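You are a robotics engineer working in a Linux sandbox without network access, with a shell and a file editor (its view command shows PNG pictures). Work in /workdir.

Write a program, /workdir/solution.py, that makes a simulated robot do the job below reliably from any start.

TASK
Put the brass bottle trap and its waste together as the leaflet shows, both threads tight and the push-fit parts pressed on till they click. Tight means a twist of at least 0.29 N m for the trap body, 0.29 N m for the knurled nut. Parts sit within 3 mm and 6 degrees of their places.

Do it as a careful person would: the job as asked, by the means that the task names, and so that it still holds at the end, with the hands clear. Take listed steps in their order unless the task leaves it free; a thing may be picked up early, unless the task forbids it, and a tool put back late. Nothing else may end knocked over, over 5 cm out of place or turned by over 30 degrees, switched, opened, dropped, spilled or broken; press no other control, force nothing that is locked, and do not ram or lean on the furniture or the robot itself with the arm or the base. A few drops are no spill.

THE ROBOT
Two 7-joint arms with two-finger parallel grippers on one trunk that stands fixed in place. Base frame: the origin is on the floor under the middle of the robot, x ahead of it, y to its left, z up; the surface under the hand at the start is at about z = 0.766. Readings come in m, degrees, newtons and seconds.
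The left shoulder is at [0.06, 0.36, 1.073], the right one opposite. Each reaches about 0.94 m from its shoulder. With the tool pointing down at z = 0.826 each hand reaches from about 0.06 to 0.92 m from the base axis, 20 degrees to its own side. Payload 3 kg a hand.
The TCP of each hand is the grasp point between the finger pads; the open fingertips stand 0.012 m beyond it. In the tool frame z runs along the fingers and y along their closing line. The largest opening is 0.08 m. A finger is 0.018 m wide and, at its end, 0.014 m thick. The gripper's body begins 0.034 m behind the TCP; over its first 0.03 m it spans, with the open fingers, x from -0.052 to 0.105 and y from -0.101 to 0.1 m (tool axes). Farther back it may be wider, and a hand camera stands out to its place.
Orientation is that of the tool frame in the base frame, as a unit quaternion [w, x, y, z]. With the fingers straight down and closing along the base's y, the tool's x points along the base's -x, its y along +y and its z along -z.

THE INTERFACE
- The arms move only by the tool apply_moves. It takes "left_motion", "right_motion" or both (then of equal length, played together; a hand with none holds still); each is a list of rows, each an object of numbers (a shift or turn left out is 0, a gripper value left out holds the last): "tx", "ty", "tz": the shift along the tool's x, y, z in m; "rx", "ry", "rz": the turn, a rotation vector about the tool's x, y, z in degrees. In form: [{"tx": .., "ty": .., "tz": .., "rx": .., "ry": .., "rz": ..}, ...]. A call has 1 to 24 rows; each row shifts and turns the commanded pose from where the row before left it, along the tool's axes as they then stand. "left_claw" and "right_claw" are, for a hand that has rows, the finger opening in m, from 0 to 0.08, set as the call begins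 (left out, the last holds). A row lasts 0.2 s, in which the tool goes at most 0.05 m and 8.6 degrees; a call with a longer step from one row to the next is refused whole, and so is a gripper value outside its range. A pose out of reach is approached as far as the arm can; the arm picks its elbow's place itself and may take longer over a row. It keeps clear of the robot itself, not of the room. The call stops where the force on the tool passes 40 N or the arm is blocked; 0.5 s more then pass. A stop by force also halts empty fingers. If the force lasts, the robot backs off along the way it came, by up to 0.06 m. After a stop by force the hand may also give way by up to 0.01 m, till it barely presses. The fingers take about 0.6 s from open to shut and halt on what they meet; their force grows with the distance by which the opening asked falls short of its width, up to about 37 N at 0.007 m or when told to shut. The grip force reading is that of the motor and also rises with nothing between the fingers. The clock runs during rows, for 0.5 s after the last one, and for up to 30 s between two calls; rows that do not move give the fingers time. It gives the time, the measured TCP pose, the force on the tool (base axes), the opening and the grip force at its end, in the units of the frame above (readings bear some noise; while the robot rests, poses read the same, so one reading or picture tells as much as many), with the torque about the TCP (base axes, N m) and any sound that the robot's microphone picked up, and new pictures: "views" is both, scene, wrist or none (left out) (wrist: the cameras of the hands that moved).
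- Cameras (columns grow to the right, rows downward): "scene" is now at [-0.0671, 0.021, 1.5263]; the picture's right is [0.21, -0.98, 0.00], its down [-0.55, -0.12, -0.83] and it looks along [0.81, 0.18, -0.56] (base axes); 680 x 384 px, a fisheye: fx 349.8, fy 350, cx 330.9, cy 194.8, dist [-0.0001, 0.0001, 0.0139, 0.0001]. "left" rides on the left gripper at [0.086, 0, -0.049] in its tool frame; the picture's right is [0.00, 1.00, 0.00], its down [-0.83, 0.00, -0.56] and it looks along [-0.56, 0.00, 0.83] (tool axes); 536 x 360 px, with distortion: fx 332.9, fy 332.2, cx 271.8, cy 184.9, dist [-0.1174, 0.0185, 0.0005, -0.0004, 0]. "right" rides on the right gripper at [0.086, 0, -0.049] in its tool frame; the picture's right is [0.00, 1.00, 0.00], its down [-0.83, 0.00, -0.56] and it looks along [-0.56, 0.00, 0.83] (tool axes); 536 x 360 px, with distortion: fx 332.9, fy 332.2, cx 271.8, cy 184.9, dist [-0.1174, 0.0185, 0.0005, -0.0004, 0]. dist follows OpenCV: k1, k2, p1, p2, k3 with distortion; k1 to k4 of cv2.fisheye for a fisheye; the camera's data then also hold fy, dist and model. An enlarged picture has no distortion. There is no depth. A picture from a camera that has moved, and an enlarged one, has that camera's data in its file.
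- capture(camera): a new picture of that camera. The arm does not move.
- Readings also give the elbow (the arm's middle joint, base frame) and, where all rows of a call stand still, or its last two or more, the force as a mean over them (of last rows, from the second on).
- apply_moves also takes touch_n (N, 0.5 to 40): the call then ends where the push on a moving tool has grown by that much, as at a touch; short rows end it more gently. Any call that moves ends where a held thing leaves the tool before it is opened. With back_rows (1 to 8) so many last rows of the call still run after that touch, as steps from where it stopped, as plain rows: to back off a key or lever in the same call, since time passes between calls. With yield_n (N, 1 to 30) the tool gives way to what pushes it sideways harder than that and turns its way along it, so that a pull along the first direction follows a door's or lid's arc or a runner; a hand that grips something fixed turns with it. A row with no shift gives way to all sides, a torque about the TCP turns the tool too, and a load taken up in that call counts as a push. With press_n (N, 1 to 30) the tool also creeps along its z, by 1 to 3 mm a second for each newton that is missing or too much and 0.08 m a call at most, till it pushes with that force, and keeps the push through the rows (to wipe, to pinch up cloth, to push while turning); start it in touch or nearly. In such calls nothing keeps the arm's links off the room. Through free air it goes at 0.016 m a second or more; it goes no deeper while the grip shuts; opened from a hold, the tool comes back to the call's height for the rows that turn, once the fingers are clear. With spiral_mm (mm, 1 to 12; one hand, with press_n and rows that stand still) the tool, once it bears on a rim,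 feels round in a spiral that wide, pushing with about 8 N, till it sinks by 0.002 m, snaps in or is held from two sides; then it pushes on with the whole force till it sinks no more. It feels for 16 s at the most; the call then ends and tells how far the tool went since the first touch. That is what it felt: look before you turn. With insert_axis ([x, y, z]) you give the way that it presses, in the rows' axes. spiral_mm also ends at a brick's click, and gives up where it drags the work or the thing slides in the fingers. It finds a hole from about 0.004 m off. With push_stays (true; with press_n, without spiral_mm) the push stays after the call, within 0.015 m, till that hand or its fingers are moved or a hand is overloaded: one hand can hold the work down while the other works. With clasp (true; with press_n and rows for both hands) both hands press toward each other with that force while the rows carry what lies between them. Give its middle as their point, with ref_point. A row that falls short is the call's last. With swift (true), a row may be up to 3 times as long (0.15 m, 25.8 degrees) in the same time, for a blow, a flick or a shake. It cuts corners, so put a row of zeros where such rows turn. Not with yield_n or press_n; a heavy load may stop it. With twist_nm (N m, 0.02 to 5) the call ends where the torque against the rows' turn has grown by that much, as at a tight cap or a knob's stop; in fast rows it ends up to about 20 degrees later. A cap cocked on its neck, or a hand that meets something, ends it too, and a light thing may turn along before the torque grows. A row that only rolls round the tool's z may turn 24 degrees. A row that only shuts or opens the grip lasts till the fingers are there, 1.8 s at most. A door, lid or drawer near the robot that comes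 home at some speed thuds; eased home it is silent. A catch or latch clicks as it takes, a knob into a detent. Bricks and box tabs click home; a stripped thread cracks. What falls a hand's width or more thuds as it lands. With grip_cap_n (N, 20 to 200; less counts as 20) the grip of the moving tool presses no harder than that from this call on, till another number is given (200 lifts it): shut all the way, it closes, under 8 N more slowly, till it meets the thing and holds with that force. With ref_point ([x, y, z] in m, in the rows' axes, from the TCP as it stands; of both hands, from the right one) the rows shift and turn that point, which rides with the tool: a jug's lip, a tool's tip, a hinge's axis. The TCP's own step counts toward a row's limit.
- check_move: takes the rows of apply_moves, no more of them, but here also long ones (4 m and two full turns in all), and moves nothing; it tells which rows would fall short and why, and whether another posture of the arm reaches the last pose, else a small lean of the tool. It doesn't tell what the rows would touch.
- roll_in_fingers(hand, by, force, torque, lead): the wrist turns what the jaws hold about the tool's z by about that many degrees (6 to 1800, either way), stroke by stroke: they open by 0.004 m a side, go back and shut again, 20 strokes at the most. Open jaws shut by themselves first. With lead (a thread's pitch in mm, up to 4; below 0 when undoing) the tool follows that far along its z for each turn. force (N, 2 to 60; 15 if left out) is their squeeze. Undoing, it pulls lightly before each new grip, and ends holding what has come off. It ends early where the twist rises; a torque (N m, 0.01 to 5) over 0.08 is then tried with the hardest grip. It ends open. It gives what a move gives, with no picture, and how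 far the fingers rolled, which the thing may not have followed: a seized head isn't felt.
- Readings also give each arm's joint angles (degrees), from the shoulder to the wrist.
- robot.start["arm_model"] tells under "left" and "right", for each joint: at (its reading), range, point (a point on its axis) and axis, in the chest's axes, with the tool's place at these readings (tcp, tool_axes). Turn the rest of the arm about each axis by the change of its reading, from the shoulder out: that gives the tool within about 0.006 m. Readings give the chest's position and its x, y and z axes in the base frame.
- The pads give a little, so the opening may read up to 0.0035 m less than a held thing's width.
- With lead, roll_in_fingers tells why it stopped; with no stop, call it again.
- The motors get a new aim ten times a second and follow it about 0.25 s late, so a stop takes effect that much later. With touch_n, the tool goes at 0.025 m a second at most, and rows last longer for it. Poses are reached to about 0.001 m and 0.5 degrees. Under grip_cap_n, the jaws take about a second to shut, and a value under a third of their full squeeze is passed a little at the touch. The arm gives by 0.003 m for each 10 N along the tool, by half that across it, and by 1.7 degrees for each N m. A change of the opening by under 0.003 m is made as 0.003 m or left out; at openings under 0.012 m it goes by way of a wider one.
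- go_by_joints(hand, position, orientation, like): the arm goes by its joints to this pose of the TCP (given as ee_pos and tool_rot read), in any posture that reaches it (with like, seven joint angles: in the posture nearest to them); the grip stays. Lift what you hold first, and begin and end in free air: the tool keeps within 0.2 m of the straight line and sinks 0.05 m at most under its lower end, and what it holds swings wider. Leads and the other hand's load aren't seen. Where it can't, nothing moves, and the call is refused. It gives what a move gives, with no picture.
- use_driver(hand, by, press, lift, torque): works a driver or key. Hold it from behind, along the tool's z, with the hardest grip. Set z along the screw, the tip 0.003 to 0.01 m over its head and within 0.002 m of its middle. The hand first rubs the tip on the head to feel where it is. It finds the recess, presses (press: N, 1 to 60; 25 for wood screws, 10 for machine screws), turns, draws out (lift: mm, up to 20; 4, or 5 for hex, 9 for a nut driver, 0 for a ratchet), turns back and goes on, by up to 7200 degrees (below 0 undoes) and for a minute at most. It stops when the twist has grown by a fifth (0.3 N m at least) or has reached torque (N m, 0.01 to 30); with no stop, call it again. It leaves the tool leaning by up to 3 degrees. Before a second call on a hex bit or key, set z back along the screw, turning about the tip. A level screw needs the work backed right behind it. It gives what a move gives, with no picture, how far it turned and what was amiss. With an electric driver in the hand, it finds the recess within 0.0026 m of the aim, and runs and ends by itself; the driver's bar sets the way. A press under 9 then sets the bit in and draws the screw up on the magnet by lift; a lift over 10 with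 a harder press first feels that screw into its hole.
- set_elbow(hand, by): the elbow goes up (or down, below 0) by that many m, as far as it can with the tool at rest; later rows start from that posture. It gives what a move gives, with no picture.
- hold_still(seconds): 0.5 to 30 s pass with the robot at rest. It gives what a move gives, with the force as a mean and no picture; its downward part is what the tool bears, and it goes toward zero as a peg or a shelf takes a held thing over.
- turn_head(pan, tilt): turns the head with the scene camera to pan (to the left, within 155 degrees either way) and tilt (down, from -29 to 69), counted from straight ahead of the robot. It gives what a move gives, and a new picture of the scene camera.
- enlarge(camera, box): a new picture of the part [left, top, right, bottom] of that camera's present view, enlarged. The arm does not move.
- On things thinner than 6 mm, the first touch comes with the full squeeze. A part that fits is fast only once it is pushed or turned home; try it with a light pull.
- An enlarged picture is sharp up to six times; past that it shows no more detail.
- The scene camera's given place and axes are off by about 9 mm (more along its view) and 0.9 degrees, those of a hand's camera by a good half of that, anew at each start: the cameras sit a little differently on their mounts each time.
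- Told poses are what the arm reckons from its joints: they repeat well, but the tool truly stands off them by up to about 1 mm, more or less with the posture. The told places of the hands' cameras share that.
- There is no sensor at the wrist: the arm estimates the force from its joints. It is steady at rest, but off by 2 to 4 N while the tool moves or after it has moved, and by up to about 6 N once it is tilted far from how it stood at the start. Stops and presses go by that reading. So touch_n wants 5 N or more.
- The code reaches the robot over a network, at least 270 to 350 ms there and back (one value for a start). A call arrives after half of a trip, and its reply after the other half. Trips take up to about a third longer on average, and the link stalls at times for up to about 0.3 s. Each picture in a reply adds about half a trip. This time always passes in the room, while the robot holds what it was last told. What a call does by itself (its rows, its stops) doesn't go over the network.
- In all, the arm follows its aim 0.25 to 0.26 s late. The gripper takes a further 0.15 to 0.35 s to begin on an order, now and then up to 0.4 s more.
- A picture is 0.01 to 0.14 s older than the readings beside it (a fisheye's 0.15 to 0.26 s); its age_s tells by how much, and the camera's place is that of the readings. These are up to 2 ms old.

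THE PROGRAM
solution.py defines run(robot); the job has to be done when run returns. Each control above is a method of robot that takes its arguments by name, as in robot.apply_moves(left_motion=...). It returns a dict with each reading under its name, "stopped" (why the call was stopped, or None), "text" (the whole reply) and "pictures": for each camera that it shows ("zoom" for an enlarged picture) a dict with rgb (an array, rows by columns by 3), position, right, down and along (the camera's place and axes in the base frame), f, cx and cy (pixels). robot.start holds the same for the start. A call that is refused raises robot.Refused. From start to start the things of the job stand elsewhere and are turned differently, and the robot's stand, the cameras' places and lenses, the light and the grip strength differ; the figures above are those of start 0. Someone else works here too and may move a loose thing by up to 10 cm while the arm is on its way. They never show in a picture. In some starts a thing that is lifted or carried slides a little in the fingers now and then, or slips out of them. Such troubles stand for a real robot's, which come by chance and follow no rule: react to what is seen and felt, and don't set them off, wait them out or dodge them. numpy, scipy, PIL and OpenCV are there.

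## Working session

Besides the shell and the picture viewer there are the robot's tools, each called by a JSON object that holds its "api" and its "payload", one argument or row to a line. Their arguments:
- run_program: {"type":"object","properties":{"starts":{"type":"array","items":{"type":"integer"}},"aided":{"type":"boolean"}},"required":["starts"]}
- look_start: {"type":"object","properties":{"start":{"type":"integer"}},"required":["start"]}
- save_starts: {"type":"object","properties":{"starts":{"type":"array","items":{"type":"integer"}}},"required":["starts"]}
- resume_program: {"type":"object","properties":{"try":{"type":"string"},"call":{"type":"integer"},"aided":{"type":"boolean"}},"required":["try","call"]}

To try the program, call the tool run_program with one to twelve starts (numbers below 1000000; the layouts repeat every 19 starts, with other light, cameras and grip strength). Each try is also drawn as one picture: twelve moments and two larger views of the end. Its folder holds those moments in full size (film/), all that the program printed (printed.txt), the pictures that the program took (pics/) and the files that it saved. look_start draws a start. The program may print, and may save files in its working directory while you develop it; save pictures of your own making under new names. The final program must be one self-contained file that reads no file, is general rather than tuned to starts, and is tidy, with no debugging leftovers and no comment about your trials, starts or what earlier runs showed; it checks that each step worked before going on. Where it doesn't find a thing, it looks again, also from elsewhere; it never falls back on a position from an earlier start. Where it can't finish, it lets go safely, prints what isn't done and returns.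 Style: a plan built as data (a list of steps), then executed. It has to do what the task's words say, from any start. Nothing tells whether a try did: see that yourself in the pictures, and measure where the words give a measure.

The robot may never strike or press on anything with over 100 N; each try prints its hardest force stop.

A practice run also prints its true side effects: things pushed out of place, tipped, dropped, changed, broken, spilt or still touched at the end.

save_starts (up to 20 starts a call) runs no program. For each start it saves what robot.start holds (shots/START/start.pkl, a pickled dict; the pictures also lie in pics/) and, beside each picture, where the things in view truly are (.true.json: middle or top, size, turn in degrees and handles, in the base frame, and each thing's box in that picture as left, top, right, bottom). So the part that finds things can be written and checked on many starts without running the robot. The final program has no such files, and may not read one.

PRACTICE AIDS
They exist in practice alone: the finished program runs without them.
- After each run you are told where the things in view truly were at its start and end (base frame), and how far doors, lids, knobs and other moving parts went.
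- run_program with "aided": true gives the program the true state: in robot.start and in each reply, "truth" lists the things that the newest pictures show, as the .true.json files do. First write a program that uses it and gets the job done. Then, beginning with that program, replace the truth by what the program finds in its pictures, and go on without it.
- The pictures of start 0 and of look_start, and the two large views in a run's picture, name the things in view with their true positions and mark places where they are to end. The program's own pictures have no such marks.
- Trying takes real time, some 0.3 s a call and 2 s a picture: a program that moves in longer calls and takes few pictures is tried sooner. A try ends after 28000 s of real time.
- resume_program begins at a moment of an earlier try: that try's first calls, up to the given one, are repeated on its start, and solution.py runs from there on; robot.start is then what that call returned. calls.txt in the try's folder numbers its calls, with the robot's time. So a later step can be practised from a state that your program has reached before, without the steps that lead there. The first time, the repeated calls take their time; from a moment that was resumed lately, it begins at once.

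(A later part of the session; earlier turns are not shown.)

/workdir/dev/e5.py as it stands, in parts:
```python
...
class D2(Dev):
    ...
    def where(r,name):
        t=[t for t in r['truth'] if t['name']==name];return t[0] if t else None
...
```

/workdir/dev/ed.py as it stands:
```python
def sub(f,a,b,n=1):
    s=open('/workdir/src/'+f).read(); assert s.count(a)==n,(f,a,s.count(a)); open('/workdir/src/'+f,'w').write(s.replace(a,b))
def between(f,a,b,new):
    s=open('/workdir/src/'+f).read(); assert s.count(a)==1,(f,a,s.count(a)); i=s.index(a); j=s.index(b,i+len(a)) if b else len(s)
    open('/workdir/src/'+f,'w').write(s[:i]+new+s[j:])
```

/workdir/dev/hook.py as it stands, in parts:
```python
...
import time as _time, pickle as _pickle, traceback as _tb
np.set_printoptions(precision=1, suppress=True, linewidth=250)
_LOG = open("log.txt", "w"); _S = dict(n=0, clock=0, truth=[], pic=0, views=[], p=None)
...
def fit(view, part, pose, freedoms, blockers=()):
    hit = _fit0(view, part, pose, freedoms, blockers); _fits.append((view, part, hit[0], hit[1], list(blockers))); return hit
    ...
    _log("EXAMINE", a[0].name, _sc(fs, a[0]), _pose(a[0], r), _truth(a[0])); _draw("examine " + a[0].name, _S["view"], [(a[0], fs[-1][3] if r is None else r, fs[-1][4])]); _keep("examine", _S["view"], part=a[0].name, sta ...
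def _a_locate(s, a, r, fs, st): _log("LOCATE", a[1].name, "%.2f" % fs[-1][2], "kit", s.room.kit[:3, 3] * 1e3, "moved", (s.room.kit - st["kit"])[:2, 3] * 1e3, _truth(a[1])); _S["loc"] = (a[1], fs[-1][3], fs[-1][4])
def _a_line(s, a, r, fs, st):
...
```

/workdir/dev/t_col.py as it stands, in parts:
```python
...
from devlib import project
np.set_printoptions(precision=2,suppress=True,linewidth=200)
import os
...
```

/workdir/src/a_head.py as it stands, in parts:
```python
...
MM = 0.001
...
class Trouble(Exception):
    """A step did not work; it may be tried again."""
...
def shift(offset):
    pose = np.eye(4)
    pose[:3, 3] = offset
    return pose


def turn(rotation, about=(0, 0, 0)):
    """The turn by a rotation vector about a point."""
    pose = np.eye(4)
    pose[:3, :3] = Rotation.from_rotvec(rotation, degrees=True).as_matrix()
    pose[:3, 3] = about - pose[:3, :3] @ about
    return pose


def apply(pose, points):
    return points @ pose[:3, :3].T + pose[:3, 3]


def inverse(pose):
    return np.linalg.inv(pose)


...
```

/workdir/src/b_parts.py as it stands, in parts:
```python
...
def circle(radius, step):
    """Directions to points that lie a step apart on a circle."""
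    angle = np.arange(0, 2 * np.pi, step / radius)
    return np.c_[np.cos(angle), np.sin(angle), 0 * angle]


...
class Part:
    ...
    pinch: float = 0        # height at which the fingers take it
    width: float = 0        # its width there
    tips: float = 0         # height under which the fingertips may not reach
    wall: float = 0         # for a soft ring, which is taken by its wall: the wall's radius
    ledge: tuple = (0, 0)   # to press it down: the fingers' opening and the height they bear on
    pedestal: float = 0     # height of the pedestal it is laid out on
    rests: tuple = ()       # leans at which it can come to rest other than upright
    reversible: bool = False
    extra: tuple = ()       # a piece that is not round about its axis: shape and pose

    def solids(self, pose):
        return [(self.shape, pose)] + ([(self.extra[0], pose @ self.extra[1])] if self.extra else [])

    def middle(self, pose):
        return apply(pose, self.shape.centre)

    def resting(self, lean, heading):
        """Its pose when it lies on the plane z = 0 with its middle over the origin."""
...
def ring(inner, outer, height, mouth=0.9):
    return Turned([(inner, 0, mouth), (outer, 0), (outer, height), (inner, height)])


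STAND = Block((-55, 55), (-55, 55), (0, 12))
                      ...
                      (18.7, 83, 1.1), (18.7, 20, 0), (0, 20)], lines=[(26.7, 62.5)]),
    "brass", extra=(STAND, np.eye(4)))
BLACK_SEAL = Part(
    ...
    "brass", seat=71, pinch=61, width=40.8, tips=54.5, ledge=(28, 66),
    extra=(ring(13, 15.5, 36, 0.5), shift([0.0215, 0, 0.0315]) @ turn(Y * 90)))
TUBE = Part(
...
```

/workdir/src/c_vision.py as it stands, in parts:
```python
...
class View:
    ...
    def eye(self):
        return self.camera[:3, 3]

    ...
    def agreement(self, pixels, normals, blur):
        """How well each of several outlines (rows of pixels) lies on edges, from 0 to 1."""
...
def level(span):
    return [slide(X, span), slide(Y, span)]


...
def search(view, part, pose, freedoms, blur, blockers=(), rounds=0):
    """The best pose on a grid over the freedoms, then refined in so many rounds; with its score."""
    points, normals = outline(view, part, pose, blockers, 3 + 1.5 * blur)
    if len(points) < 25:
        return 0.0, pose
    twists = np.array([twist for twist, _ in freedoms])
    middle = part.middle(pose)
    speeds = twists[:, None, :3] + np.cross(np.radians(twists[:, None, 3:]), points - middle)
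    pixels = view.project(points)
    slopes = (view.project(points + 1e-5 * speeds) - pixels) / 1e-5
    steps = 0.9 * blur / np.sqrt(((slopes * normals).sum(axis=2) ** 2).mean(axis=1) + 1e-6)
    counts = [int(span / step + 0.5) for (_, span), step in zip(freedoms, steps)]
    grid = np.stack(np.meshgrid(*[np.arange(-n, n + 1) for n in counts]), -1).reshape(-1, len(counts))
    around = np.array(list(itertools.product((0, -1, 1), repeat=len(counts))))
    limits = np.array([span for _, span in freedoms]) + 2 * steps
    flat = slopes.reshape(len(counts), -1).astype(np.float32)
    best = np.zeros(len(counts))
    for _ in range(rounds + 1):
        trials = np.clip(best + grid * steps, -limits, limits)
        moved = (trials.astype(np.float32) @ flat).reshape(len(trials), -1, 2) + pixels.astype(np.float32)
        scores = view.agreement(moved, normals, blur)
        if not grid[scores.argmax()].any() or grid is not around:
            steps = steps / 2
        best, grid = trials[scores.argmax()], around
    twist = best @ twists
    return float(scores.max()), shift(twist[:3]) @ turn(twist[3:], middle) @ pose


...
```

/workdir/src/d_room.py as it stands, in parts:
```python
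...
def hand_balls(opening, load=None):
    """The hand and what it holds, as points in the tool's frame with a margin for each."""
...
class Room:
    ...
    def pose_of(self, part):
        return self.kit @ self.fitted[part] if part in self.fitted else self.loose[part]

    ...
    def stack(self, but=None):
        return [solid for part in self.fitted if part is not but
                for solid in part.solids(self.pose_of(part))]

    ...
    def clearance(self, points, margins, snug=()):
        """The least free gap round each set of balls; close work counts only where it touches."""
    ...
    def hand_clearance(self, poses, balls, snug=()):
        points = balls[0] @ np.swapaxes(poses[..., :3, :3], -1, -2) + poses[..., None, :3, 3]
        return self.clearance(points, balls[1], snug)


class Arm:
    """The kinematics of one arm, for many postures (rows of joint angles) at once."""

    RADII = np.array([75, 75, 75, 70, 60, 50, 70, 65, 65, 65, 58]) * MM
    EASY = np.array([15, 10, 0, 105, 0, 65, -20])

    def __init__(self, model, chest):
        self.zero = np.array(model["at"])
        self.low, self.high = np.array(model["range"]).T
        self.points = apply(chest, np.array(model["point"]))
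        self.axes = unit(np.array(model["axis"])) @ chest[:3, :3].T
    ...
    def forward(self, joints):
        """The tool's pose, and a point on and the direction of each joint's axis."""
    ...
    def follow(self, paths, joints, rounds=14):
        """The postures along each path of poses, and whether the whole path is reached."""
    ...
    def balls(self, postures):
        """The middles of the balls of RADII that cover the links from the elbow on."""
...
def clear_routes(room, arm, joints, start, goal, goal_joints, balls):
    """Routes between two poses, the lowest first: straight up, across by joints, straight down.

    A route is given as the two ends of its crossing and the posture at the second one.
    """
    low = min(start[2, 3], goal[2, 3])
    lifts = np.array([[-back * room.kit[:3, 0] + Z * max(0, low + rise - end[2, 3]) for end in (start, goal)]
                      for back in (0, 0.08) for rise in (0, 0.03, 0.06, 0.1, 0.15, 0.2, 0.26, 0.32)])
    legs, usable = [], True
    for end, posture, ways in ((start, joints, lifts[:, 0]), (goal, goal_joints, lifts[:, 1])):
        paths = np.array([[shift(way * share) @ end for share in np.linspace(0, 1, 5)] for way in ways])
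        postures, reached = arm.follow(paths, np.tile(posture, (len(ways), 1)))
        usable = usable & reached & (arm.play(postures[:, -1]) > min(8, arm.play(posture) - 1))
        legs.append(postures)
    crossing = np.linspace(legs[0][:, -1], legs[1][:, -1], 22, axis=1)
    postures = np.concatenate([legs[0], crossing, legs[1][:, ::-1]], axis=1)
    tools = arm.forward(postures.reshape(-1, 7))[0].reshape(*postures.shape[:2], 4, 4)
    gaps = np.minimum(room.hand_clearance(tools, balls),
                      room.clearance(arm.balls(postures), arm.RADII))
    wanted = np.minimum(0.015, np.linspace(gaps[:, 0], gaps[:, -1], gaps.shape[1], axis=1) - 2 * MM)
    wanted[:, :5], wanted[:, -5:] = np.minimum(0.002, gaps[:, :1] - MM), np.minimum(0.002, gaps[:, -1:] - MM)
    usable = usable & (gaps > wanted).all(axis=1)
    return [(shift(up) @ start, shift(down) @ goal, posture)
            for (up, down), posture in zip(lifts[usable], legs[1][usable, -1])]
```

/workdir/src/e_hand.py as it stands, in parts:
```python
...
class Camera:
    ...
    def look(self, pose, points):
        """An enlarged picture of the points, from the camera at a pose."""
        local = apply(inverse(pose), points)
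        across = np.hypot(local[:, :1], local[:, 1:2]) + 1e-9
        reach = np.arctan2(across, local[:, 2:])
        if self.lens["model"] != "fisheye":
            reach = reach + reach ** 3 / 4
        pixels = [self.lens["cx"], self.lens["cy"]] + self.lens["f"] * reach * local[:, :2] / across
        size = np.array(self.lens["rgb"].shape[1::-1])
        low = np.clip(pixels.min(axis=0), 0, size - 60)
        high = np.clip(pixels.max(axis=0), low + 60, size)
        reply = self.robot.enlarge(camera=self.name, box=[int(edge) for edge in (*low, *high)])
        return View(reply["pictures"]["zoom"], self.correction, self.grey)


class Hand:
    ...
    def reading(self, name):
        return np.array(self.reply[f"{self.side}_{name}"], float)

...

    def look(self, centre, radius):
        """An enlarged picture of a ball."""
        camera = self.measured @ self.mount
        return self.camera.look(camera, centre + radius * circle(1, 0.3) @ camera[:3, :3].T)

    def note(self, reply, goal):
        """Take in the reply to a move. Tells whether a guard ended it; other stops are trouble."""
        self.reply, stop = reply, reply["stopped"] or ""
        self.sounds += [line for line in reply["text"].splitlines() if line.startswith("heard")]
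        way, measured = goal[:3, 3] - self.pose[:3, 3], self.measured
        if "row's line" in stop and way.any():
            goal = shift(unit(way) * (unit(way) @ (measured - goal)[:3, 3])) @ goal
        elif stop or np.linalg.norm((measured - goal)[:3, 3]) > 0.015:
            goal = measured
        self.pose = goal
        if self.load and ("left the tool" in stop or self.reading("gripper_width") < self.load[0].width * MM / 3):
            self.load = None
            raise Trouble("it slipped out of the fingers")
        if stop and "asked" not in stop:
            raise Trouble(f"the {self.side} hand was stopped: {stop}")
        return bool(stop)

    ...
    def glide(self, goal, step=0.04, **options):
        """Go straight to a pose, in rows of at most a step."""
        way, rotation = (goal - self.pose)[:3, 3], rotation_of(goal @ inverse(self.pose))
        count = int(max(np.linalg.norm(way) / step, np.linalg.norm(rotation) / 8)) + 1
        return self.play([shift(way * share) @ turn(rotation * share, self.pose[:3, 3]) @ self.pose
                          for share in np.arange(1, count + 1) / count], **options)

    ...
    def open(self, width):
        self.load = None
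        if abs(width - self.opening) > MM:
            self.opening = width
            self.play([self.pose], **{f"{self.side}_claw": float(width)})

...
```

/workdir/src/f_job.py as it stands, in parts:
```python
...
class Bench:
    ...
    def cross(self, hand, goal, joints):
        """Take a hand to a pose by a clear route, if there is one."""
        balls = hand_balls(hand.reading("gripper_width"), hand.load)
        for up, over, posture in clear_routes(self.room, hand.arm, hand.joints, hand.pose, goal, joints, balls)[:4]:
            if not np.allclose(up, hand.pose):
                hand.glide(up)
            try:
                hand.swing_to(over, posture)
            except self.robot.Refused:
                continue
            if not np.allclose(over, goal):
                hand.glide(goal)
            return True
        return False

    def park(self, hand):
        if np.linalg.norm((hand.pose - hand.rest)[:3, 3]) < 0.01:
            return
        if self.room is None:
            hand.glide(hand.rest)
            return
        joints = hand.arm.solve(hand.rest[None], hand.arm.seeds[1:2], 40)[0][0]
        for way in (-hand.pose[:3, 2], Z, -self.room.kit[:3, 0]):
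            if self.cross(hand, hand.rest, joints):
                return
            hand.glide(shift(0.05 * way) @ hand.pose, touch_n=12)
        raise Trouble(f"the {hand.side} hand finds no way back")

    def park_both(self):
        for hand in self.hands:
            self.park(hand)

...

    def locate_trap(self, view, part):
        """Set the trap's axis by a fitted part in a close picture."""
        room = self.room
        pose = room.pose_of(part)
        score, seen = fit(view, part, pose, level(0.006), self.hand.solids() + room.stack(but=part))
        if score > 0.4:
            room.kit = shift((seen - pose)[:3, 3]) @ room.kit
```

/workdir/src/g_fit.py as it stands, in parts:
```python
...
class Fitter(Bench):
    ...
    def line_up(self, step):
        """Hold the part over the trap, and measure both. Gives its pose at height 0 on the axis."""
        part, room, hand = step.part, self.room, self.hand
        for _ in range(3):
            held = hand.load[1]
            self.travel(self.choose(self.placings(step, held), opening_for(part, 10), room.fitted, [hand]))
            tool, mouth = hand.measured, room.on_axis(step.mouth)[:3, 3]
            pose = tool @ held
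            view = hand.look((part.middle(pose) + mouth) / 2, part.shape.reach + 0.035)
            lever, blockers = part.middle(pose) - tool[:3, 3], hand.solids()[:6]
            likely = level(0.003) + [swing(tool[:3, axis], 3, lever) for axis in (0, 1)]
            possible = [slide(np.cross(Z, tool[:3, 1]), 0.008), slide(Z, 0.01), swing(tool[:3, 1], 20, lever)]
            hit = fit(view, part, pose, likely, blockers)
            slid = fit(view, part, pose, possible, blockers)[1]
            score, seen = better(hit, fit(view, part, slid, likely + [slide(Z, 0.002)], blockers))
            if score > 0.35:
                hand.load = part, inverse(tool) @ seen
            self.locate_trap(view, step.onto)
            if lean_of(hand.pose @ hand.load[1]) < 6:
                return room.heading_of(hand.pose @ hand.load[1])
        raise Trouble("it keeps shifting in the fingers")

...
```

```bash
cd /workdir/dev; python3 - <<'E'
from ed import *
sub('d_room.py','''

class Arm:''','''
    def gaps(self, arm, postures, balls):
        """The least free gap round an arm and its hand in each posture."""
        tools = arm.forward(postures.reshape(-1, 7))[0].reshape(*postures.shape[:-1], 4, 4)
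        return np.minimum(self.hand_clearance(tools, balls), self.clearance(arm.balls(postures), arm.RADII))


class Arm:''')
between('d_room.py','''    tools = arm.forward(postures.reshape(-1, 7))[0].reshape(*postures.shape[:2], 4, 4)''',None,'''    gaps = room.gaps(arm, postures, balls)
    wanted = np.minimum(0.015, np.linspace(gaps[:, 0], gaps[:, -1], gaps.shape[1], axis=1) - 2 * MM)
    wanted[:, :5], wanted[:, -5:] = np.minimum(0.002, gaps[:, :1] - MM), np.minimum(0.002, gaps[:, -1:] - MM)
    usable = usable & (gaps > np.minimum(wanted, 0.004)).all(axis=1)
    order = np.argsort(np.maximum(wanted - gaps, 0).max(axis=1), kind="stable")
    return [(shift(lifts[i, 0]) @ start, shift(lifts[i, 1]) @ goal, legs[1][i, -1]) for i in order if usable[i]]


''')
between('f_job.py','''        for way in (-hand.pose[:3, 2], Z''','''    def park_both''','''        for _ in range(4):
            if self.cross(hand, hand.rest, joints):
                return
            self.edge_away(hand)
        raise Trouble(f"the {hand.side} hand finds no way back")

    def edge_away(self, hand):
        """Move a hand a little, whichever way gives it the most room."""
        paths = np.array([[shift(way * length) @ hand.pose for length in (0.02, 0.04)]
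                          for way in (-hand.pose[:3, 2], Z, X, -X, Y, -Y)])
        postures, reached = hand.arm.follow(paths, np.tile(hand.joints, (len(paths), 1)))
        gaps = self.room.gaps(hand.arm, postures, hand.balls()).min(axis=1)
        hand.glide(paths[np.where(reached, gaps, -1).argmax(), -1], touch_n=12)

''')
sub('f_job.py','''        balls = hand_balls(hand.reading("gripper_width"), hand.load)
        for up, over, posture in clear_routes(self.room, hand.arm, hand.joints, hand.pose, goal, joints, balls)[:4]:
''','''        routes = clear_routes(self.room, hand.arm, hand.joints, hand.pose, goal, joints, hand.balls())
        for up, over, posture in routes[:4]:
''')
between('e_hand.py','''    def look(self, centre, radius):''','''    def note(''','''    def balls(self):
        return hand_balls(self.reading("gripper_width"), self.load)

    def look(self, centres, radius):
        """An enlarged picture of one or more points and what lies within a radius of them."""
        camera = self.measured @ self.mount
        around = radius * circle(1, 0.3) @ camera[:3, :3].T
        return self.camera.look(camera, np.vstack([centre + around for centre in np.atleast_2d(centres)]))

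''')
sub('e_hand.py','reach = np.arctan2(across, local[:, 2:])','reach = np.minimum(np.arctan2(across, local[:, 2:]), 1.2)')
sub('g_fit.py','''hand.look((part.middle(pose) + mouth) / 2, part.shape.reach + 0.035)''','''hand.look([mouth, pose[:3, 3], apply(pose, Z * part.shape.height)], 0.042)''')
sub('c_vision.py','''        scores = view.agreement(moved, normals, blur)
''','''        scores = view.agreement(moved, normals, blur) - 0.015 * ((trials / limits) ** 2).sum(axis=1)
''')
# several extras
sub('b_parts.py','''    extra: tuple = ()       # a piece that is not round about its axis: shape and pose
''','''    extras: tuple = ()      # pieces that are not round about its axis, each a shape and a pose
''')
sub('b_parts.py','''([(self.extra[0], pose @ self.extra[1])] if self.extra else [])''','''[(shape, pose @ place) for shape, place in self.extras]''')
sub('b_parts.py','extra=(STAND, np.eye(4)))','extras=[(STAND, np.eye(4))])')
sub('b_parts.py','extra=(ring(13, 15.5, 36, 0.5), shift([0.0215, 0, 0.0315]) @ turn(Y * 90)))','extras=[(ring(13, 15.5, 36, 0.5), shift([0.0215, 0, 0.0315]) @ turn(Y * 90))])')
import re
for f in('c_vision.py','f_job.py','g_fit.py'):
    s=open('/workdir/src/'+f).read();open('/workdir/src/'+f,'w').write(re.sub(r'\.extra\b','.extras',s))
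between('f_job.py','''    def locate_trap(''',None,'''    def locate_trap(self, view, part):
        """Set the trap's axis by a close picture: first by all of the trap, then by one of its parts."""
        room, pose = self.room, self.room.pose_of(part)
        others, hand = room.stack(but=part), self.hand.solids()
        trap = replace(part, extras=[(shape, inverse(pose) @ place) for shape, place in room.stack()])
        score, seen = fit(view, trap, pose, level(0.004), hand)
        if score > 0.35:
            score, closer = search(view, part, seen, level(0.0006), 1.2, hand + others, rounds=8)
            room.kit = shift(((closer if score > 0.4 else seen) - pose)[:3, 3]) @ room.kit


''')
s=open('hook.py').read()
s=s.replace('''_S["loc"] = (a[1], fs[-1][3], fs[-1][4])''','''_S["loc"] = (fs[-1][1], s.room.pose_of(a[1]), fs[-1][4])''').replace('''"moved", (s.room.kit - st["kit"])[:2, 3] * 1e3,''','''"moved", (s.room.kit - st["kit"])[:2, 3] * 1e3, "fine", (s.room.pose_of(a[1]) - fs[-1][3])[:2, 3] * 1e3,''').replace('precision=1','precision=2')
open('hook.py','w').write(s)
E
grep -n "extra\b" ../src/*.py; cd ..; src/build.sh hook.py; rm -f /tmp/m1/* /tmp/m2/*; (cd /tmp/m1; timeout 575 python3 /workdir/dev/mock.py 2 > /tmp/o1 2>&1 & cd /tmp/m2; timeout 575 python3 /workdir/dev/mock.py 3 move=trap_body slip=dome > /tmp/o2 2>&1; wait); tail -n +4 /tmp/o1 /tmp/o2 | cut -c1-200
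```

```text
../src/g_fit.py:56:                extra = 0 if hand is self.hand else 0.2
../src/g_fit.py:57:                taking = best_option(room, hand.arm, options, hand_balls(opening_for(part, 14)), snug, limit - extra)
../src/g_fit.py:62:                                      hand_balls(opening_for(part, 10)), room.fitted, limit - extra - taking.cost)
../src/g_fit.py:64:                    best, limit = (hand, pose, taking, grip), taking.cost + placing.cost + extra
1675 solution.py
==> /tmp/o1 <==
  mock: gripped black seal left dy -0.01 tool lean 0 q [ 15.  19.   0. 143.  -0.  18. -25.]
  mock: released black seal off 0.29 lean 0.7 z 81.5
put the black seal on the bottle                   True sim 85 calls 51 cpu 161 kit [-0.161  0.006 -0.4  ]
  mock: gripped trap body left dy -0.21 tool lean 0 q [ 19.  33. -13. 110.  11.  39. -21.]
  mock: released trap body off 0.24 lean 0.3 z 77.0
put the trap body on the bottle                    True sim 112 calls 69 cpu 200 kit [ 0.119 -0.192 -0.4  ]
screw the trap body tight                          True sim 199 calls 109 cpu 222 kit [ 0.191 -0.016 -0.4  ]
  mock: gripped inlet tube right dy 0.02 tool lean 0 q [ 22.  35.  30. 123. -36.  30.  79.]
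  mock: released inlet tube off 1.68 lean 0.9 z 93.0
put the inlet tube on the trap body                True sim 236 calls 129 cpu 249 kit [ 0.809 -0.127 -0.4  ]
  mock: gripped blue washer left dy -0.23 tool lean 0 q [ 24.  29. -13. 125.  14.  27.  29.]
  mock: released blue washer off 0.20 lean 0.9 z 163.0
put the blue washer on the inlet tube              True sim 270 calls 148 cpu 286 kit [ 0.223 -0.08  -0.4  ]
  mock: gripped knurled nut right dy -0.10 tool lean 0 q [ 31.  39.  -3. 107.   3.  34.  16.]
  mock: released knurled nut off 0.07 lean 0.3 z 161.0
put the knurled nut on the inlet tube              True sim 303 calls 167 cpu 319 kit [-0.044  0.085 -0.4  ]
screw the knurled nut tight                        True sim 437 calls 224 cpu 367 kit [-0.015  0.601 -0.4  ]
  mock: gripped waste body right dy -0.11 tool lean 0 q [ 29.  31.   8. 117.  -8.  33. -17.]
  mock: released waste body off 0.17 lean 0.1 z 187.0
put the waste body on the inlet tube till it clicks True sim 472 calls 245 cpu 408 kit [-0.514 -0.05  -0.4  ]
  mock: gripped white seal right dy 0.01 tool lean 0 q [ 15.  30.  12. 123. -13.  28. -43.]
  mock: released white seal off 0.19 lean 0.6 z 235.5
put the white seal on the waste body               True sim 501 calls 264 cpu 441 kit [-0.037  0.084 -0.4  ]
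  mock: gripped flange right dy -0.09 tool lean 0 q [ 19.  24.   2. 135.  -2.  21. -18.]
  mock: released flange off 0.11 lean 0.3 z 225.0
put the flange on the waste body till it clicks    True sim 530 calls 283 cpu 477 kit [-0.023  0.191 -0.4  ]
  mock: gripped hair catcher right dy -0.06 tool lean 15 q [  3.  53.  35.  88. -20.  57.  61.]
  mock: released hair catcher off 0.01 lean 0.6 z 225.0
put the hair catcher on the flange                 True sim 563 calls 303 cpu 514 kit [-0.162  0.029 -0.4  ]
  mock: gripped dome right dy -0.07 tool lean 0 q [ 20.  34.  -0. 116.   0.  30.  10.]
  mock: released dome off 0.12 lean 0.5 z 251.0
put the dome on the hair catcher till it clicks    True sim 594 calls 323 cpu 543 kit [-0.026  0.257 -0.4  ]
take the hands clear                               True sim 597 calls 324 cpu 544 kit [-0.026  0.257 -0.4  ]
The trap is put together.
turned [np.float64(1089.9999997000002), np.float64(1090.000001035762)] body heading -90.00624307057173

==> /tmp/o2 <==
  mock: gripped black seal left dy 0.07 tool lean 0 q [ 20.  25.   9. 132. -10.  23. -12.]
  mock: released black seal off 0.24 lean 0.4 z 81.5
put the black seal on the bottle                   True sim 85 calls 51 cpu 150 kit [-0.023  0.022 -0.4  ]
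  mock: moved
  mock: gripped trap body left dy -0.06 tool lean 0 q [ 27.  31. -10. 112.   8.  38. -58.]
  mock: released trap body off 0.11 lean 0.3 z 77.0
put the trap body on the bottle                    True sim 122 calls 76 cpu 218 kit [ 0.193 -0.207 -0.4  ]
screw the trap body tight                          True sim 209 calls 116 cpu 241 kit [ 0.346  0.064 -0.4  ]
  mock: gripped inlet tube right dy -0.01 tool lean 45 q [ 42.  58.  -8.  67. -50.  42. -86.]
  mock: released inlet tube off 1.16 lean 0.2 z 93.0
put the inlet tube on the trap body                True sim 276 calls 154 cpu 292 kit [ 0.111  0.075 -0.4  ]
  mock: gripped blue washer left dy -0.10 tool lean 0 q [ 33.  34.  -9. 116.  10.  31.  47.]
  mock: released blue washer off 0.05 lean 0.4 z 163.0
put the blue washer on the inlet tube              True sim 309 calls 172 cpu 329 kit [ 0.049 -0.043 -0.4  ]
  mock: gripped knurled nut right dy -0.06 tool lean 0 q [ 16.  32.  -2. 120.   2.  28.   3.]
  mock: released knurled nut off 0.13 lean 0.2 z 161.0
put the knurled nut on the inlet tube              True sim 342 calls 191 cpu 369 kit [-0.052  0.012 -0.4  ]
screw the knurled nut tight                        True sim 474 calls 248 cpu 408 kit [ 0.611 -0.009 -0.4  ]
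  mock: gripped waste body right dy -0.09 tool lean 0 q [ 19.  22.   4. 133.  -4.  25. -33.]
  mock: released waste body off 0.27 lean 0.3 z 187.0
put the waste body on the inlet tube till it clicks True sim 508 calls 269 cpu 446 kit [ 0.363  0.185 -0.4  ]
  mock: gripped white seal right dy 0.04 tool lean 0 q [  8.  23.   4. 136.  -4.  21. -35.]
  mock: released white seal off 0.10 lean 0.6 z 235.5
put the white seal on the waste body               True sim 538 calls 288 cpu 480 kit [-0.092 -0.08  -0.4  ]
  mock: gripped flange right dy -0.04 tool lean 0 q [  8.  21.  -4. 141.   4.  18. -20.]
  mock: released flange off 0.12 lean 0.0 z 225.0
put the flange on the waste body till it clicks    True sim 567 calls 307 cpu 514 kit [ 0.052  0.123 -0.4  ]
  mock: gripped hair catcher right dy -0.02 tool lean 15 q [-21.  48.  44. 105. -28.  54.  56.]
  mock: released hair catcher off 0.18 lean 1.0 z 225.0
put the hair catcher on the flange                 True sim 601 calls 328 cpu 553 kit [-0.097  0.089 -0.4  ]
```

```bash
cd /tmp; sed -n '/===== 6/,/===== 7/p' m2/log.txt | grep -v "   apply\|   go_by" | cut -c1-200
```

```text
 116   209 ===== 6 put the inlet tube on the trap body cpu 234
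 121   219 EXAMINE inlet tube 0.86 0.87 mid [758.171  84.825 829.6  ] lean 0.0 head 0.0 foot 774.6 
 123   221 EXAMINE inlet tube 0.83 0.84 mid [758.302  84.881 829.6  ] lean 0.0 head 0.0 foot 774.6 
 131   234 LOCATE trap body 0.54 kit [583.612 -26.091 774.6  ] moved [ 0.267 -1.154] fine [-0.288 -0.043] 
 131   234 LINEUP inlet tube 0.80 0.78 0.81 in-hand change [-0.283 -0.115  0.   ] foot [-0.459 -0.086  0.   ] [ 0.03   0.183 -0.145] mid [ 583.017  -25.015 1001.6  ] lean 0.2 head -40.2 foot 946.6 
 137   246 LOCATE trap body 0.68 kit [583.116 -25.391 774.6  ] moved [-0.497  0.7  ] fine [-0.02 -0.08] 
 137   246 INSPECT inlet tube 0.62 0.24 0.56 0.59 mid [582.947 -25.798 916.527] lean 0.0 head -40.2 foot 861.5 height 86.9 
 142   254 LOCATE trap body 0.74 kit [582.872 -24.958 774.6  ] moved [-0.244  0.433] fine [0.015 0.   ] 
 146   263 PRESSED inlet tube
 147   263 LOCATE trap body 0.74 kit [582.82  -24.984 774.6  ] moved [-0.052 -0.026] fine [-0.043 -0.019] 
 147   263 INSPECT inlet tube 0.80 0.79 0.70 0.67 mid [582.797 -23.47  919.6  ] lean 0.0 head -40.2 foot 864.6 height 90.0 
 149   267 LOCATE trap body 0.73 kit [583.12  -24.897 774.6  ] moved [0.3   0.087] fine [-0.036  0.   ] 
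 153   276 PRESSED inlet tube
 154   276 LOCATE trap body 0.73 kit [583.111 -24.925 774.6  ] moved [-0.009 -0.028] fine [ 0.03  -0.036] 
 154   276 INSPECT inlet tube 0.83 0.80 0.69 0.66 mid [583.228 -24.897 921.755] lean 0.0 head -40.2 foot 866.8 height 92.2 
 154   276 ===== 7 put the blue washer on the inlet tube cpu 285
```

{"api": "run_program", "payload": {
  "starts": [0,1,2,9],
  "aided": true
}}

```text
start 0: the program ran to its end; ended at 369 s after 133 calls; force stops 0; side effects: none; picture: runs/017_start0/film.png
truly, at the start (base frame, m): black seal middle [0.528, 0.26, 0.785], turned -90.0 degrees; inlet tube middle [0.758, 0.235, 0.83], turned -90.0 degrees; blue washer middle [0.605, 0.27, 0.786], turned -90.0 degrees; white seal middle [0.533, -0.09, 0.786], turned -90.0 degrees; hair catcher middle [0.618, 0.01, 0.793], turned -90.0 degrees; trap body middle [0.683, 0.274, 0.808], turned -90.0 degrees; knurled nut middle [0.62, -0.065, 0.784], turned -90.0 degrees; waste body middle [0.533, 0.0, 0.8], turned -90.0 degrees; waste flange middle [0.533, -0.18, 0.784], turned -90.0 degrees; waste dome middle [0.62, -0.155, 0.783], turned -90.0 degrees; bottle trap leaflet middle [0.735, -0.035, 0.923], turned -90.0 degrees; lid middle [0.6, 0.46, 0.814], turned -90.0 degrees; wad of toilet paper middle [0.53, 0.388, 0.783], turned 8.0 degrees; wad of toilet paper middle [0.624, 0.378, 0.785], turned 121.0 degrees; bottle trap board middle [0.638, 0.045, 0.779], turned -90.0 degrees; face cream jar middle [0.6, 0.46, 0.791], turned -90.0 degrees
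truly, at the end (base frame, m): black seal middle [0.58, 0.121, 0.85], turned -94.0 degrees; inlet tube middle [0.758, 0.235, 0.83], turned -90.0 degrees; blue washer middle [0.605, 0.27, 0.786], turned -90.0 degrees; white seal middle [0.533, -0.09, 0.786], turned -90.0 degrees; hair catcher middle [0.618, 0.01, 0.793], turned -90.0 degrees; trap body middle [0.683, 0.274, 0.808], turned -90.0 degrees; knurled nut middle [0.62, -0.065, 0.784], turned -90.0 degrees; waste body middle [0.533, 0.0, 0.8], turned -90.0 degrees; waste flange middle [0.533, -0.18, 0.784], turned -90.0 degrees; waste dome middle [0.62, -0.155, 0.783], turned -90.0 degrees; wad of toilet paper middle [0.53, 0.388, 0.783], turned 8.0 degrees; toothbrush middle [0.52, 0.53, 0.774], turned 92.0 degrees; lid middle [0.6, 0.46, 0.814], turned -90.0 degrees; face cream jar middle [0.6, 0.46, 0.791], turned -90.0 degrees; wad of toilet paper middle [0.624, 0.378, 0.785], turned 121.0 degrees; nail brush middle [0.62, 0.61, 0.783], turned -100.0 degrees
Trying to put the black seal on the bottle: it does not go down to its seat
Trying to put the black seal on the bottle: it slipped out of the fingers
Trying to put the black seal on the bottle: it does not go down to its seat
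Trying to put the black seal on the bottle: it slipped out of the fingers
Trying to put the black seal on the bottle: there is no way to grip it
Not done: put the black seal on the bottle; put the trap body on the bottle; screw the trap body tight; put the inlet tube on the trap body; put the blue washer on the inlet tube; put the knurled nut on the inlet tube; screw the knurled nut tight; put the waste body on the inlet tube till it clicks; put the white seal on the waste body; put the flange on the waste body till it clicks; put the hair catcher on the flange; put the dome on the hair catcher till it clicks

start 1: the program ran to its end; ended at 588 s after 259 calls; force stops 1, the hardest at 40 N; side effects: none; picture: runs/017_start1/film.png
truly, at the start (base frame, m): black seal middle [0.528, 0.21, 0.785], turned -90.0 degrees; inlet tube middle [0.758, 0.185, 0.83], turned -90.0 degrees; blue washer middle [0.605, 0.22, 0.786], turned -90.0 degrees; white seal middle [0.533, -0.14, 0.786], turned -90.0 degrees; hair catcher middle [0.432, 0.1, 0.777], turned 178.0 degrees; trap body middle [0.683, 0.224, 0.808], turned -90.0 degrees; knurled nut middle [0.62, -0.115, 0.784], turned -90.0 degrees; waste body middle [0.533, -0.05, 0.8], turned -90.0 degrees; waste flange middle [0.533, -0.23, 0.784], turned -90.0 degrees; waste dome middle [0.62, -0.205, 0.783], turned -90.0 degrees; wad of toilet paper middle [0.53, 0.338, 0.783], turned 8.0 degrees; wad of toilet paper middle [0.624, 0.328, 0.785], turned 121.0 degrees; lid middle [0.6, 0.41, 0.814], turned -90.0 degrees; trap bottle middle [0.583, 0.075, 0.816], turned -90.0 degrees; face cream jar middle [0.6, 0.41, 0.791], turned -90.0 degrees; bottle trap leaflet middle [0.735, -0.085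, 0.923], turned -90.0 degrees
truly, at the end (base frame, m): black seal middle [0.582, 0.076, 0.843], turned -97.0 degrees; inlet tube middle [0.757, 0.186, 0.83], turned -90.0 degrees; blue washer middle [0.604, 0.221, 0.786], turned -90.0 degrees; white seal middle [0.532, -0.139, 0.786], turned -90.0 degrees; hair catcher middle [0.432, 0.1, 0.777], turned 178.0 degrees; trap body middle [0.583, 0.06, 0.879], turned -89.0 degrees; knurled nut middle [0.619, -0.114, 0.784], turned -90.0 degrees; waste body middle [0.532, -0.049, 0.8], turned -90.0 degrees; waste flange middle [0.532, -0.229, 0.784], turned -90.0 degrees; waste dome middle [0.619, -0.204, 0.783], turned -90.0 degrees; toothbrush middle [0.52, 0.48, 0.774], turned 92.0 degrees; wad of toilet paper middle [0.53, 0.338, 0.783], turned 8.0 degrees; lid middle [0.6, 0.41, 0.814], turned -90.0 degrees; face cream jar middle [0.6, 0.41, 0.791], turned -90.0 degrees; wad of toilet paper middle [0.624, 0.328, 0.785], turned 121.0 degrees; nail brush middle [0.62, 0.56, 0.783], turned -100.0 degrees
Trying to screw the trap body tight: the left hand was stopped: stopped in row 1 (left hand): the force on the tool passed its limit at 40 N (the readings are from after the stop); the commanded pose is now the measured one
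Trying to put the inlet tube on the trap body: there is no way to grip it
Trying to put the inlet tube on the trap body: there is no way to grip it
Trying to put the inlet tube on the trap body: there is no way to grip it
Trying to put the inlet tube on the trap body: there is no way to grip it
Trying to put the inlet tube on the trap body: there is no way to grip it
Not done: put the inlet tube on the trap body; put the blue washer on the inlet tube; put the knurled nut on the inlet tube; screw the knurled nut tight; put the waste body on the inlet tube till it clicks; put the white seal on the waste body; put the flange on the waste body till it clicks; put the hair catcher on the flange; put the dome on the hair catcher till it clicks

start 2: the program ran to its end; ended at 213 s after 84 calls; force stops 0; side effects: none; picture: runs/017_start2/film.png
truly, at the start (base frame, m): black seal middle [0.528, 0.26, 0.785], turned -90.0 degrees; inlet tube middle [0.428, 0.088, 0.782], turned -89.0 degrees; blue washer middle [0.605, 0.27, 0.786], turned -90.0 degrees; white seal middle [0.533, -0.09, 0.786], turned -90.0 degrees; hair catcher middle [0.618, 0.01, 0.793], turned -90.0 degrees; trap body middle [0.683, 0.274, 0.808], turned -90.0 degrees; knurled nut middle [0.62, -0.065, 0.784], turned -90.0 degrees; waste body middle [0.533, 0.0, 0.8], turned -90.0 degrees; waste flange middle [0.533, -0.18, 0.784], turned -90.0 degrees; waste dome middle [0.62, -0.155, 0.783], turned -90.0 degrees; trap bottle middle [0.583, 0.125, 0.816], turned -90.0 degrees; wad of toilet paper middle [0.53, 0.388, 0.783], turned 8.0 degrees; bottle trap leaflet middle [0.735, -0.035, 0.923], turned -90.0 degrees; wad of toilet paper middle [0.624, 0.378, 0.785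], turned 121.0 degrees; lid middle [0.6, 0.46, 0.814], turned -90.0 degrees; bottle trap board middle [0.638, 0.045, 0.779], turned -90.0 degrees
truly, at the end (base frame, m): black seal middle [0.538, 0.258, 0.785], turned -100.0 degrees; inlet tube middle [0.428, 0.088, 0.782], turned -89.0 degrees; blue washer middle [0.605, 0.27, 0.786], turned -90.0 degrees; white seal middle [0.533, -0.09, 0.786], turned -90.0 degrees; hair catcher middle [0.618, 0.01, 0.793], turned -90.0 degrees; trap body middle [0.683, 0.274, 0.808], turned -90.0 degrees; knurled nut middle [0.62, -0.065, 0.784], turned -90.0 degrees; waste body middle [0.533, 0.0, 0.8], turned -90.0 degrees; waste flange middle [0.533, -0.18, 0.784], turned -90.0 degrees; waste dome middle [0.62, -0.155, 0.783], turned -90.0 degrees; wad of toilet paper middle [0.53, 0.388, 0.783], turned 8.0 degrees; toothbrush middle [0.52, 0.53, 0.774], turned 92.0 degrees; lid middle [0.6, 0.46, 0.814], turned -90.0 degrees; face cream jar middle [0.6, 0.46, 0.791], turned -90.0 degrees; wad of toilet paper middle [0.624, 0.378, 0.785], turned 121.0 degrees
truly, parts that move: top centre drawer slides from 0 (shut) to 420 (open) mm: 0 at the start, 0 to 0 on the way, 0 at the end
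Trying to put the black seal on the bottle: the fingers shut to 0.0 mm
Trying to put the black seal on the bottle: the fingers shut to 0.0 mm
Trying to put the black seal on the bottle: the fingers shut to 0.0 mm
Trying to put the black seal on the bottle: the fingers shut to 0.0 mm
Trying to put the black seal on the bottle: the fingers shut to 0.0 mm
Not done: put the black seal on the bottle; put the trap body on the bottle; screw the trap body tight; put the inlet tube on the trap body; put the blue washer on the inlet tube; put the knurled nut on the inlet tube; screw the knurled nut tight; put the waste body on the inlet tube till it clicks; put the white seal on the waste body; put the flange on the waste body till it clicks; put the hair catcher on the flange; put the dome on the hair catcher till it clicks

start 9: the program ran to its end; ended at 2102 s after 1227 calls; force stops 0; side effects: none; picture: runs/017_start9/film.png
truly, at the start (base frame, m): black seal middle [0.628, 0.21, 0.785], turned -90.0 degrees; inlet tube middle [0.858, 0.185, 0.83], turned -90.0 degrees; blue washer middle [0.705, 0.22, 0.786], turned -90.0 degrees; white seal middle [0.633, -0.14, 0.786], turned -90.0 degrees; hair catcher middle [0.718, -0.04, 0.793], turned -90.0 degrees; trap body middle [0.783, 0.224, 0.808], turned -90.0 degrees; knurled nut middle [0.72, -0.115, 0.784], turned -90.0 degrees; waste body middle [0.633, -0.05, 0.8], turned -90.0 degrees; waste flange middle [0.633, -0.23, 0.784], turned -90.0 degrees; waste dome middle [0.72, -0.205, 0.783], turned -90.0 degrees; wad of toilet paper middle [0.63, 0.338, 0.783], turned 8.0 degrees; lid middle [0.7, 0.41, 0.814], turned -90.0 degrees; wad of toilet paper middle [0.724, 0.328, 0.785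], turned 121.0 degrees; face cream jar middle [0.7, 0.41, 0.791], turned -90.0 degrees; toothbrush middle [0.62, 0.48, 0.774], turned 92.0 degrees; bottle trap leaflet middle [0.835, -0.085, 0.923], turned -90.0 degrees
truly, at the end (base frame, m): black seal middle [0.684, 0.075, 0.843], turned -115.0 degrees; inlet tube middle [0.86, 0.185, 0.83], turned -90.0 degrees; blue washer middle [0.707, 0.22, 0.786], turned -90.0 degrees; white seal middle [0.634, -0.14, 0.786], turned -90.0 degrees; hair catcher middle [0.719, -0.04, 0.793], turned -90.0 degrees; trap body middle [0.684, 0.059, 0.879], turned -92.0 degrees; knurled nut middle [0.721, -0.115, 0.784], turned -90.0 degrees; waste body middle [0.634, -0.05, 0.8], turned -90.0 degrees; waste flange middle [0.634, -0.23, 0.784], turned -90.0 degrees; waste dome middle [0.721, -0.205, 0.783], turned -90.0 degrees; toothbrush middle [0.62, 0.48, 0.774], turned 92.0 degrees; wad of toilet paper middle [0.63, 0.338, 0.783], turned 8.0 degrees
Trying to screw the trap body tight: the twist is only -0.17 N m
Trying to screw the trap body tight: the twist is only 0.00 N m
Trying to screw the trap body tight: the twist is only -0.07 N m
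Trying to screw the trap body tight: the twist is only -0.12 N m
Trying to screw the trap body tight: the twist is only 0.11 N m
Not done: screw the trap body tight; put the inlet tube on the trap body; put the blue washer on the inlet tube; put the knurled nut on the inlet tube; screw the knurled nut tight; put the waste body on the inlet tube till it clicks; put the white seal on the waste body; put the flange on the waste body till it clicks; put the hair catcher on the flange; put the dome on the hair catcher till it clicks
```

```bash
cd /workdir/runs; cat > ../dev/lg.sh <<'E'
#!/bin/bash
# lg.sh run from to : compact log lines between call numbers
awk -v a=$2 -v b=$3 '$1>=a && $1<=b' /workdir/runs/$1/log.txt | sed -e "s/  */ /g" -e "s/stopped in row [0-9]* ([a-z]* hand): the //" -e "s/force on the tool changed.*\?\[/TOUCH [/" -e "s/'//g" -e 's/\[ /[/g' -e 's/, / /g' | cut -c1-${4:-190}
E
chmod +x ../dev/lg.sh; grep -v "   apply\|   go_by" 017_start2/log.txt | sed 's/  */ /g' | cut -c1-210 | head -50; ../dev/lg.sh 017_start2 34 50
```

```text
 0 0 ===== 0 find the bottle cpu 1
 4 6 ===== 1 measure the bottle's place cpu 14
 12 34 CAL right 0.61 0.61 0.61 0.61 kit [583.38 125.14 763. ] -0.30 [ 6.46 -6.98 13.88] [ 0.5 -0.62 -0.04] TRUE [0.583, 0.125, 0.816] yaw -90.0 tilt 0 z [0.775, 0.858]
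 12 34 CAL right 0.60 0.61 0.59 0.60 kit [583.15 124.99 763. ] -0.42 [ 4.83 -7.35 13.44] [ 0.47 -0.14 -0.2 ] TRUE [0.583, 0.125, 0.816] yaw -90.0 tilt 0 z [0.775, 0.858]
 21 58 CAL left 0.58 0.58 0.61 0.57 kit [583.72 125.6 763. ] -0.01 [-3.05 -4.88 6.74] [ 1.18 0.54 -0.09] TRUE [0.583, 0.125, 0.816] yaw -90.0 tilt 0 z [0.775, 0.858]
 21 58 CAL left 0.56 0.56 0.57 0.55 kit [583.7 125.43 763. ] 0.44 [-3.01 -5.64 6.91] [1.09 0.44 0.41] TRUE [0.583, 0.125, 0.816] yaw -90.0 tilt 0 z [0.775, 0.858]
 26 70 TOUCH lift 11.0
 26 70 ===== 2 find the parts cpu 27
 33 77 SURVEY black seal mid [533.77 260.31 784.5 ] lean 0.0 head 0.0 foot 782.0
 33 77 SURVEY trap body mid [689.6 289.5 807. ] lean 0.0 head -77.6 foot 774.0
 33 77 SURVEY inlet tube mid [431.99 89.93 780.7 ] lean 90.0 head 0.6 foot 780.7
 33 77 SURVEY blue washer mid [610.53 269.99 785.5 ] lean 0.0 head 0.0 foot 782.0
 33 77 SURVEY knurled nut mid [620.2 -60.96 783.5 ] lean 0.0 head 0.0 foot 774.0
 33 77 SURVEY waste body mid [533.07 2.59 799. ] lean 0.0 head 0.0 foot 774.0
 33 77 SURVEY white seal mid [532.99 -85.34 785. ] lean 0.0 head 0.0 foot 782.0
 33 77 SURVEY flange mid [ 531.79 -173.42 783. ] lean 0.0 head 0.0 foot 774.0
 33 77 SURVEY hair catcher mid [618.78 12.41 792. ] lean 0.0 head 0.0 foot 774.0
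 33 77 SURVEY dome mid [ 619.17 -149.89 782.5 ] lean 0.0 head 0.0 foot 774.0
 33 77 ===== 3 put the black seal on the bottle cpu 176
 36 113 EXAMINE black seal 0.73 0.78 mid [529.15 260.62 784.5 ] lean 0.0 head 0.0 foot 782.0 TRUE [0.528, 0.26, 0.785] yaw -90.0 tilt 0 z [0.783, 0.788]
 38 116 EXAMINE black seal 0.66 0.74 mid [528.22 260.73 786.55] lean 0.7 head 0.0 foot 784.0 TRUE [0.528, 0.26, 0.785] yaw -90.0 tilt 0 z [0.783, 0.788]
 45 131 EXAMINE black seal 0.79 0.81 mid [529.21 260.49 786.55] lean 0.7 head 0.0 foot 784.0 TRUE [0.529, 0.26, 0.785] yaw -91.0 tilt 0 z [0.783, 0.788]
 47 133 EXAMINE black seal 0.78 0.79 mid [529.47 260.69 786.55] lean 0.7 head 0.0 foot 784.0 TRUE [0.529, 0.26, 0.785] yaw -91.0 tilt 0 z [0.783, 0.788]
 55 152 EXAMINE black seal 0.57 0.75 mid [539.27 258.68 787.46] lean 15.9 head 1.2 foot 785.1 TRUE [0.538, 0.258, 0.785] yaw -100.0 tilt 17 z [0.775, 0.795]
 57 160 EXAMINE black seal 0.73 0.75 mid [538.61 259.36 787.46] lean 15.9 head 0.5 foot 785.1 TRUE [0.538, 0.258, 0.785] yaw -100.0 tilt 17 z [0.775, 0.795]
 59 162 EXAMINE black seal 0.66 0.74 mid [538.23 259.1 786.78] lean 17.7 head -0.4 foot 784.4 TRUE [0.538, 0.258, 0.785] yaw -100.0 tilt 17 z [0.775, 0.795]
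 66 176 EXAMINE black seal 0.75 0.75 mid [537.86 258.69 786.78] lean 17.7 head 0.8 foot 784.4 TRUE [0.538, 0.258, 0.785] yaw -100.0 tilt 17 z [0.775, 0.795]
 68 179 EXAMINE black seal 0.74 0.75 mid [537.85 258.11 786.78] lean 17.7 head -0.5 foot 784.4 TRUE [0.538, 0.258, 0.785] yaw -100.0 tilt 17 z [0.775, 0.795]
 75 195 EXAMINE black seal 0.75 0.70 mid [539.74 258.36 786.78] lean 17.7 head 1.4 foot 784.4 TRUE [0.538, 0.258, 0.785] yaw -100.0 tilt 17 z [0.774, 0.795]
 77 198 EXAMINE black seal 0.72 0.70 mid [539.92 258.27 786.78] lean 17.7 head 2.2 foot 784.4 TRUE [0.538, 0.258, 0.785] yaw -100.0 tilt 17 z [0.774, 0.795]
 82 207 ===== 15 take the hands clear cpu 204
 84 213 END
 34 112 go_by l 0 [522. 239.9 877.1] y-29.9 l0.1 F [-0.2 1.6 0.1] M [-0.09 0.02 -0.09] w29.5 q [14 8 1 142 0 30 -15] 
 35 113 apply l 1 {_claw: 0.0189} [521.9 240. 876.9] y-29.8 l0.1 F [-0.5 1.2 -0.1] M [-0.02 0.0 -0.12] w18.5 q [14 8 1 142 0 30 -15] 
 36 113 EXAMINE black seal 0.73 0.78 mid [529.15 260.62 784.5 ] lean 0.0 head 0.0 foot 782.0 TRUE [0.528 0.26 0.785] yaw -90.0 tilt 0 z [0.783 0.788]
 37 116 apply l 2 [517.6 240.1 823. ] y-29.8 l0.1 F [-2.0 0.9 -0.1] M [0.02 -0.28 0.01] w18.5 q [14 16 1 142 0 22 -15] 
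 38 116 EXAMINE black seal 0.66 0.74 mid [528.22 260.73 786.55] lean 0.7 head 0.0 foot 784.0 TRUE [0.528 0.26 0.785] yaw -90.0 tilt 0 z [0.783 0.788]
 39 118 apply l 1 [516.4 239.9 823.1] y-29.8 l0.4 F [-1.1 0.6 -0.5] M [0.08 -0.22 -0.02] w18.5 q [14 15 0 143 -1 21 -14] 
 40 121 apply l 7 {touch_n: 7} [516. 240.4 799.2] y-29.8 l0.4 F [-0.7 0.2 1.2] M [0.04 -0.1 -0.03] w18.5 q [14 19 0 142 -1 18 -14] 
 41 122 apply l 1 {grip_cap_n: 20 _claw: 0.0} [515.9 240.5 799.7] y-29.8 l0.6 F [-1.2 -0.3 -0.5] M [0.08 -0.09 -0.06] w0.0 q [14 19 1 142 0 18 -15] 
 42 124 apply l 1 {_claw: 0.0189} [515.9 240.5 798.7] y-29.8 l0.6 F [-0.4 -0.4 0.1] M [0.12 -0.04 -0.05] w18.9 q [14 19 1 142 0 18 -15] 
 43 125 apply l 1 [516. 240.6 823.2] y-29.9 l0.7 F [0.5 -1.3 -3.2] M [0.26 0.05 -0.02] w18.9 q [13 15 1 143 0 21 -15] 
 44 131 go_by l 0 [547. 249.5 878.8] y60.1 l0.8 F [-1.9 -2.4 -1.3] M [0.36 -0.22 -0.18] w18.9 q [34 11 -20 138 7 31 68] 
 45 131 EXAMINE black seal 0.79 0.81 mid [529.21 260.49 786.55] lean 0.7 head 0.0 foot 784.0 TRUE [0.529 0.26 0.785] yaw -91.0 tilt 0 z [0.783 0.788]
 46 133 apply l 2 [549.2 248.6 825.3] y60.0 l0.8 F [-1.4 0.2 -1.2] M [0.04 -0.14 -0.05] w18.9 q [32 19 -17 137 13 24 64] 
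 47 133 EXAMINE black seal 0.78 0.79 mid [529.47 260.69 786.55] lean 0.7 head 0.0 foot 784.0 TRUE [0.529 0.26 0.785] yaw -91.0 tilt 0 z [0.783 0.788]
 48 136 apply l 1 [549.1 248.6 825.3] y60.0 l0.8 F [-1.5 0.2 -1.5] M [0.04 -0.15 -0.05] w18.9 q [32 19 -17 137 13 24 64] 
 49 138 apply l 7 {touch_n: 7} [549.8 248.7 799.1] y60.0 l0.8 F [0.1 0.9 -1.1] M [-0.08 0.06 -0.13] w18.9 q [30 23 -15 136 16 21 62] 
 50 140 apply l 1 {grip_cap_n: 20 _claw: 0.0} [549.7 248.6 799.1] y60.0 l0.8 F [-1.6 1.3 -1.4] M [-0.13 -0.08 -0.02] w0.0 q [30 23 -15 136 16 21 62] 
```

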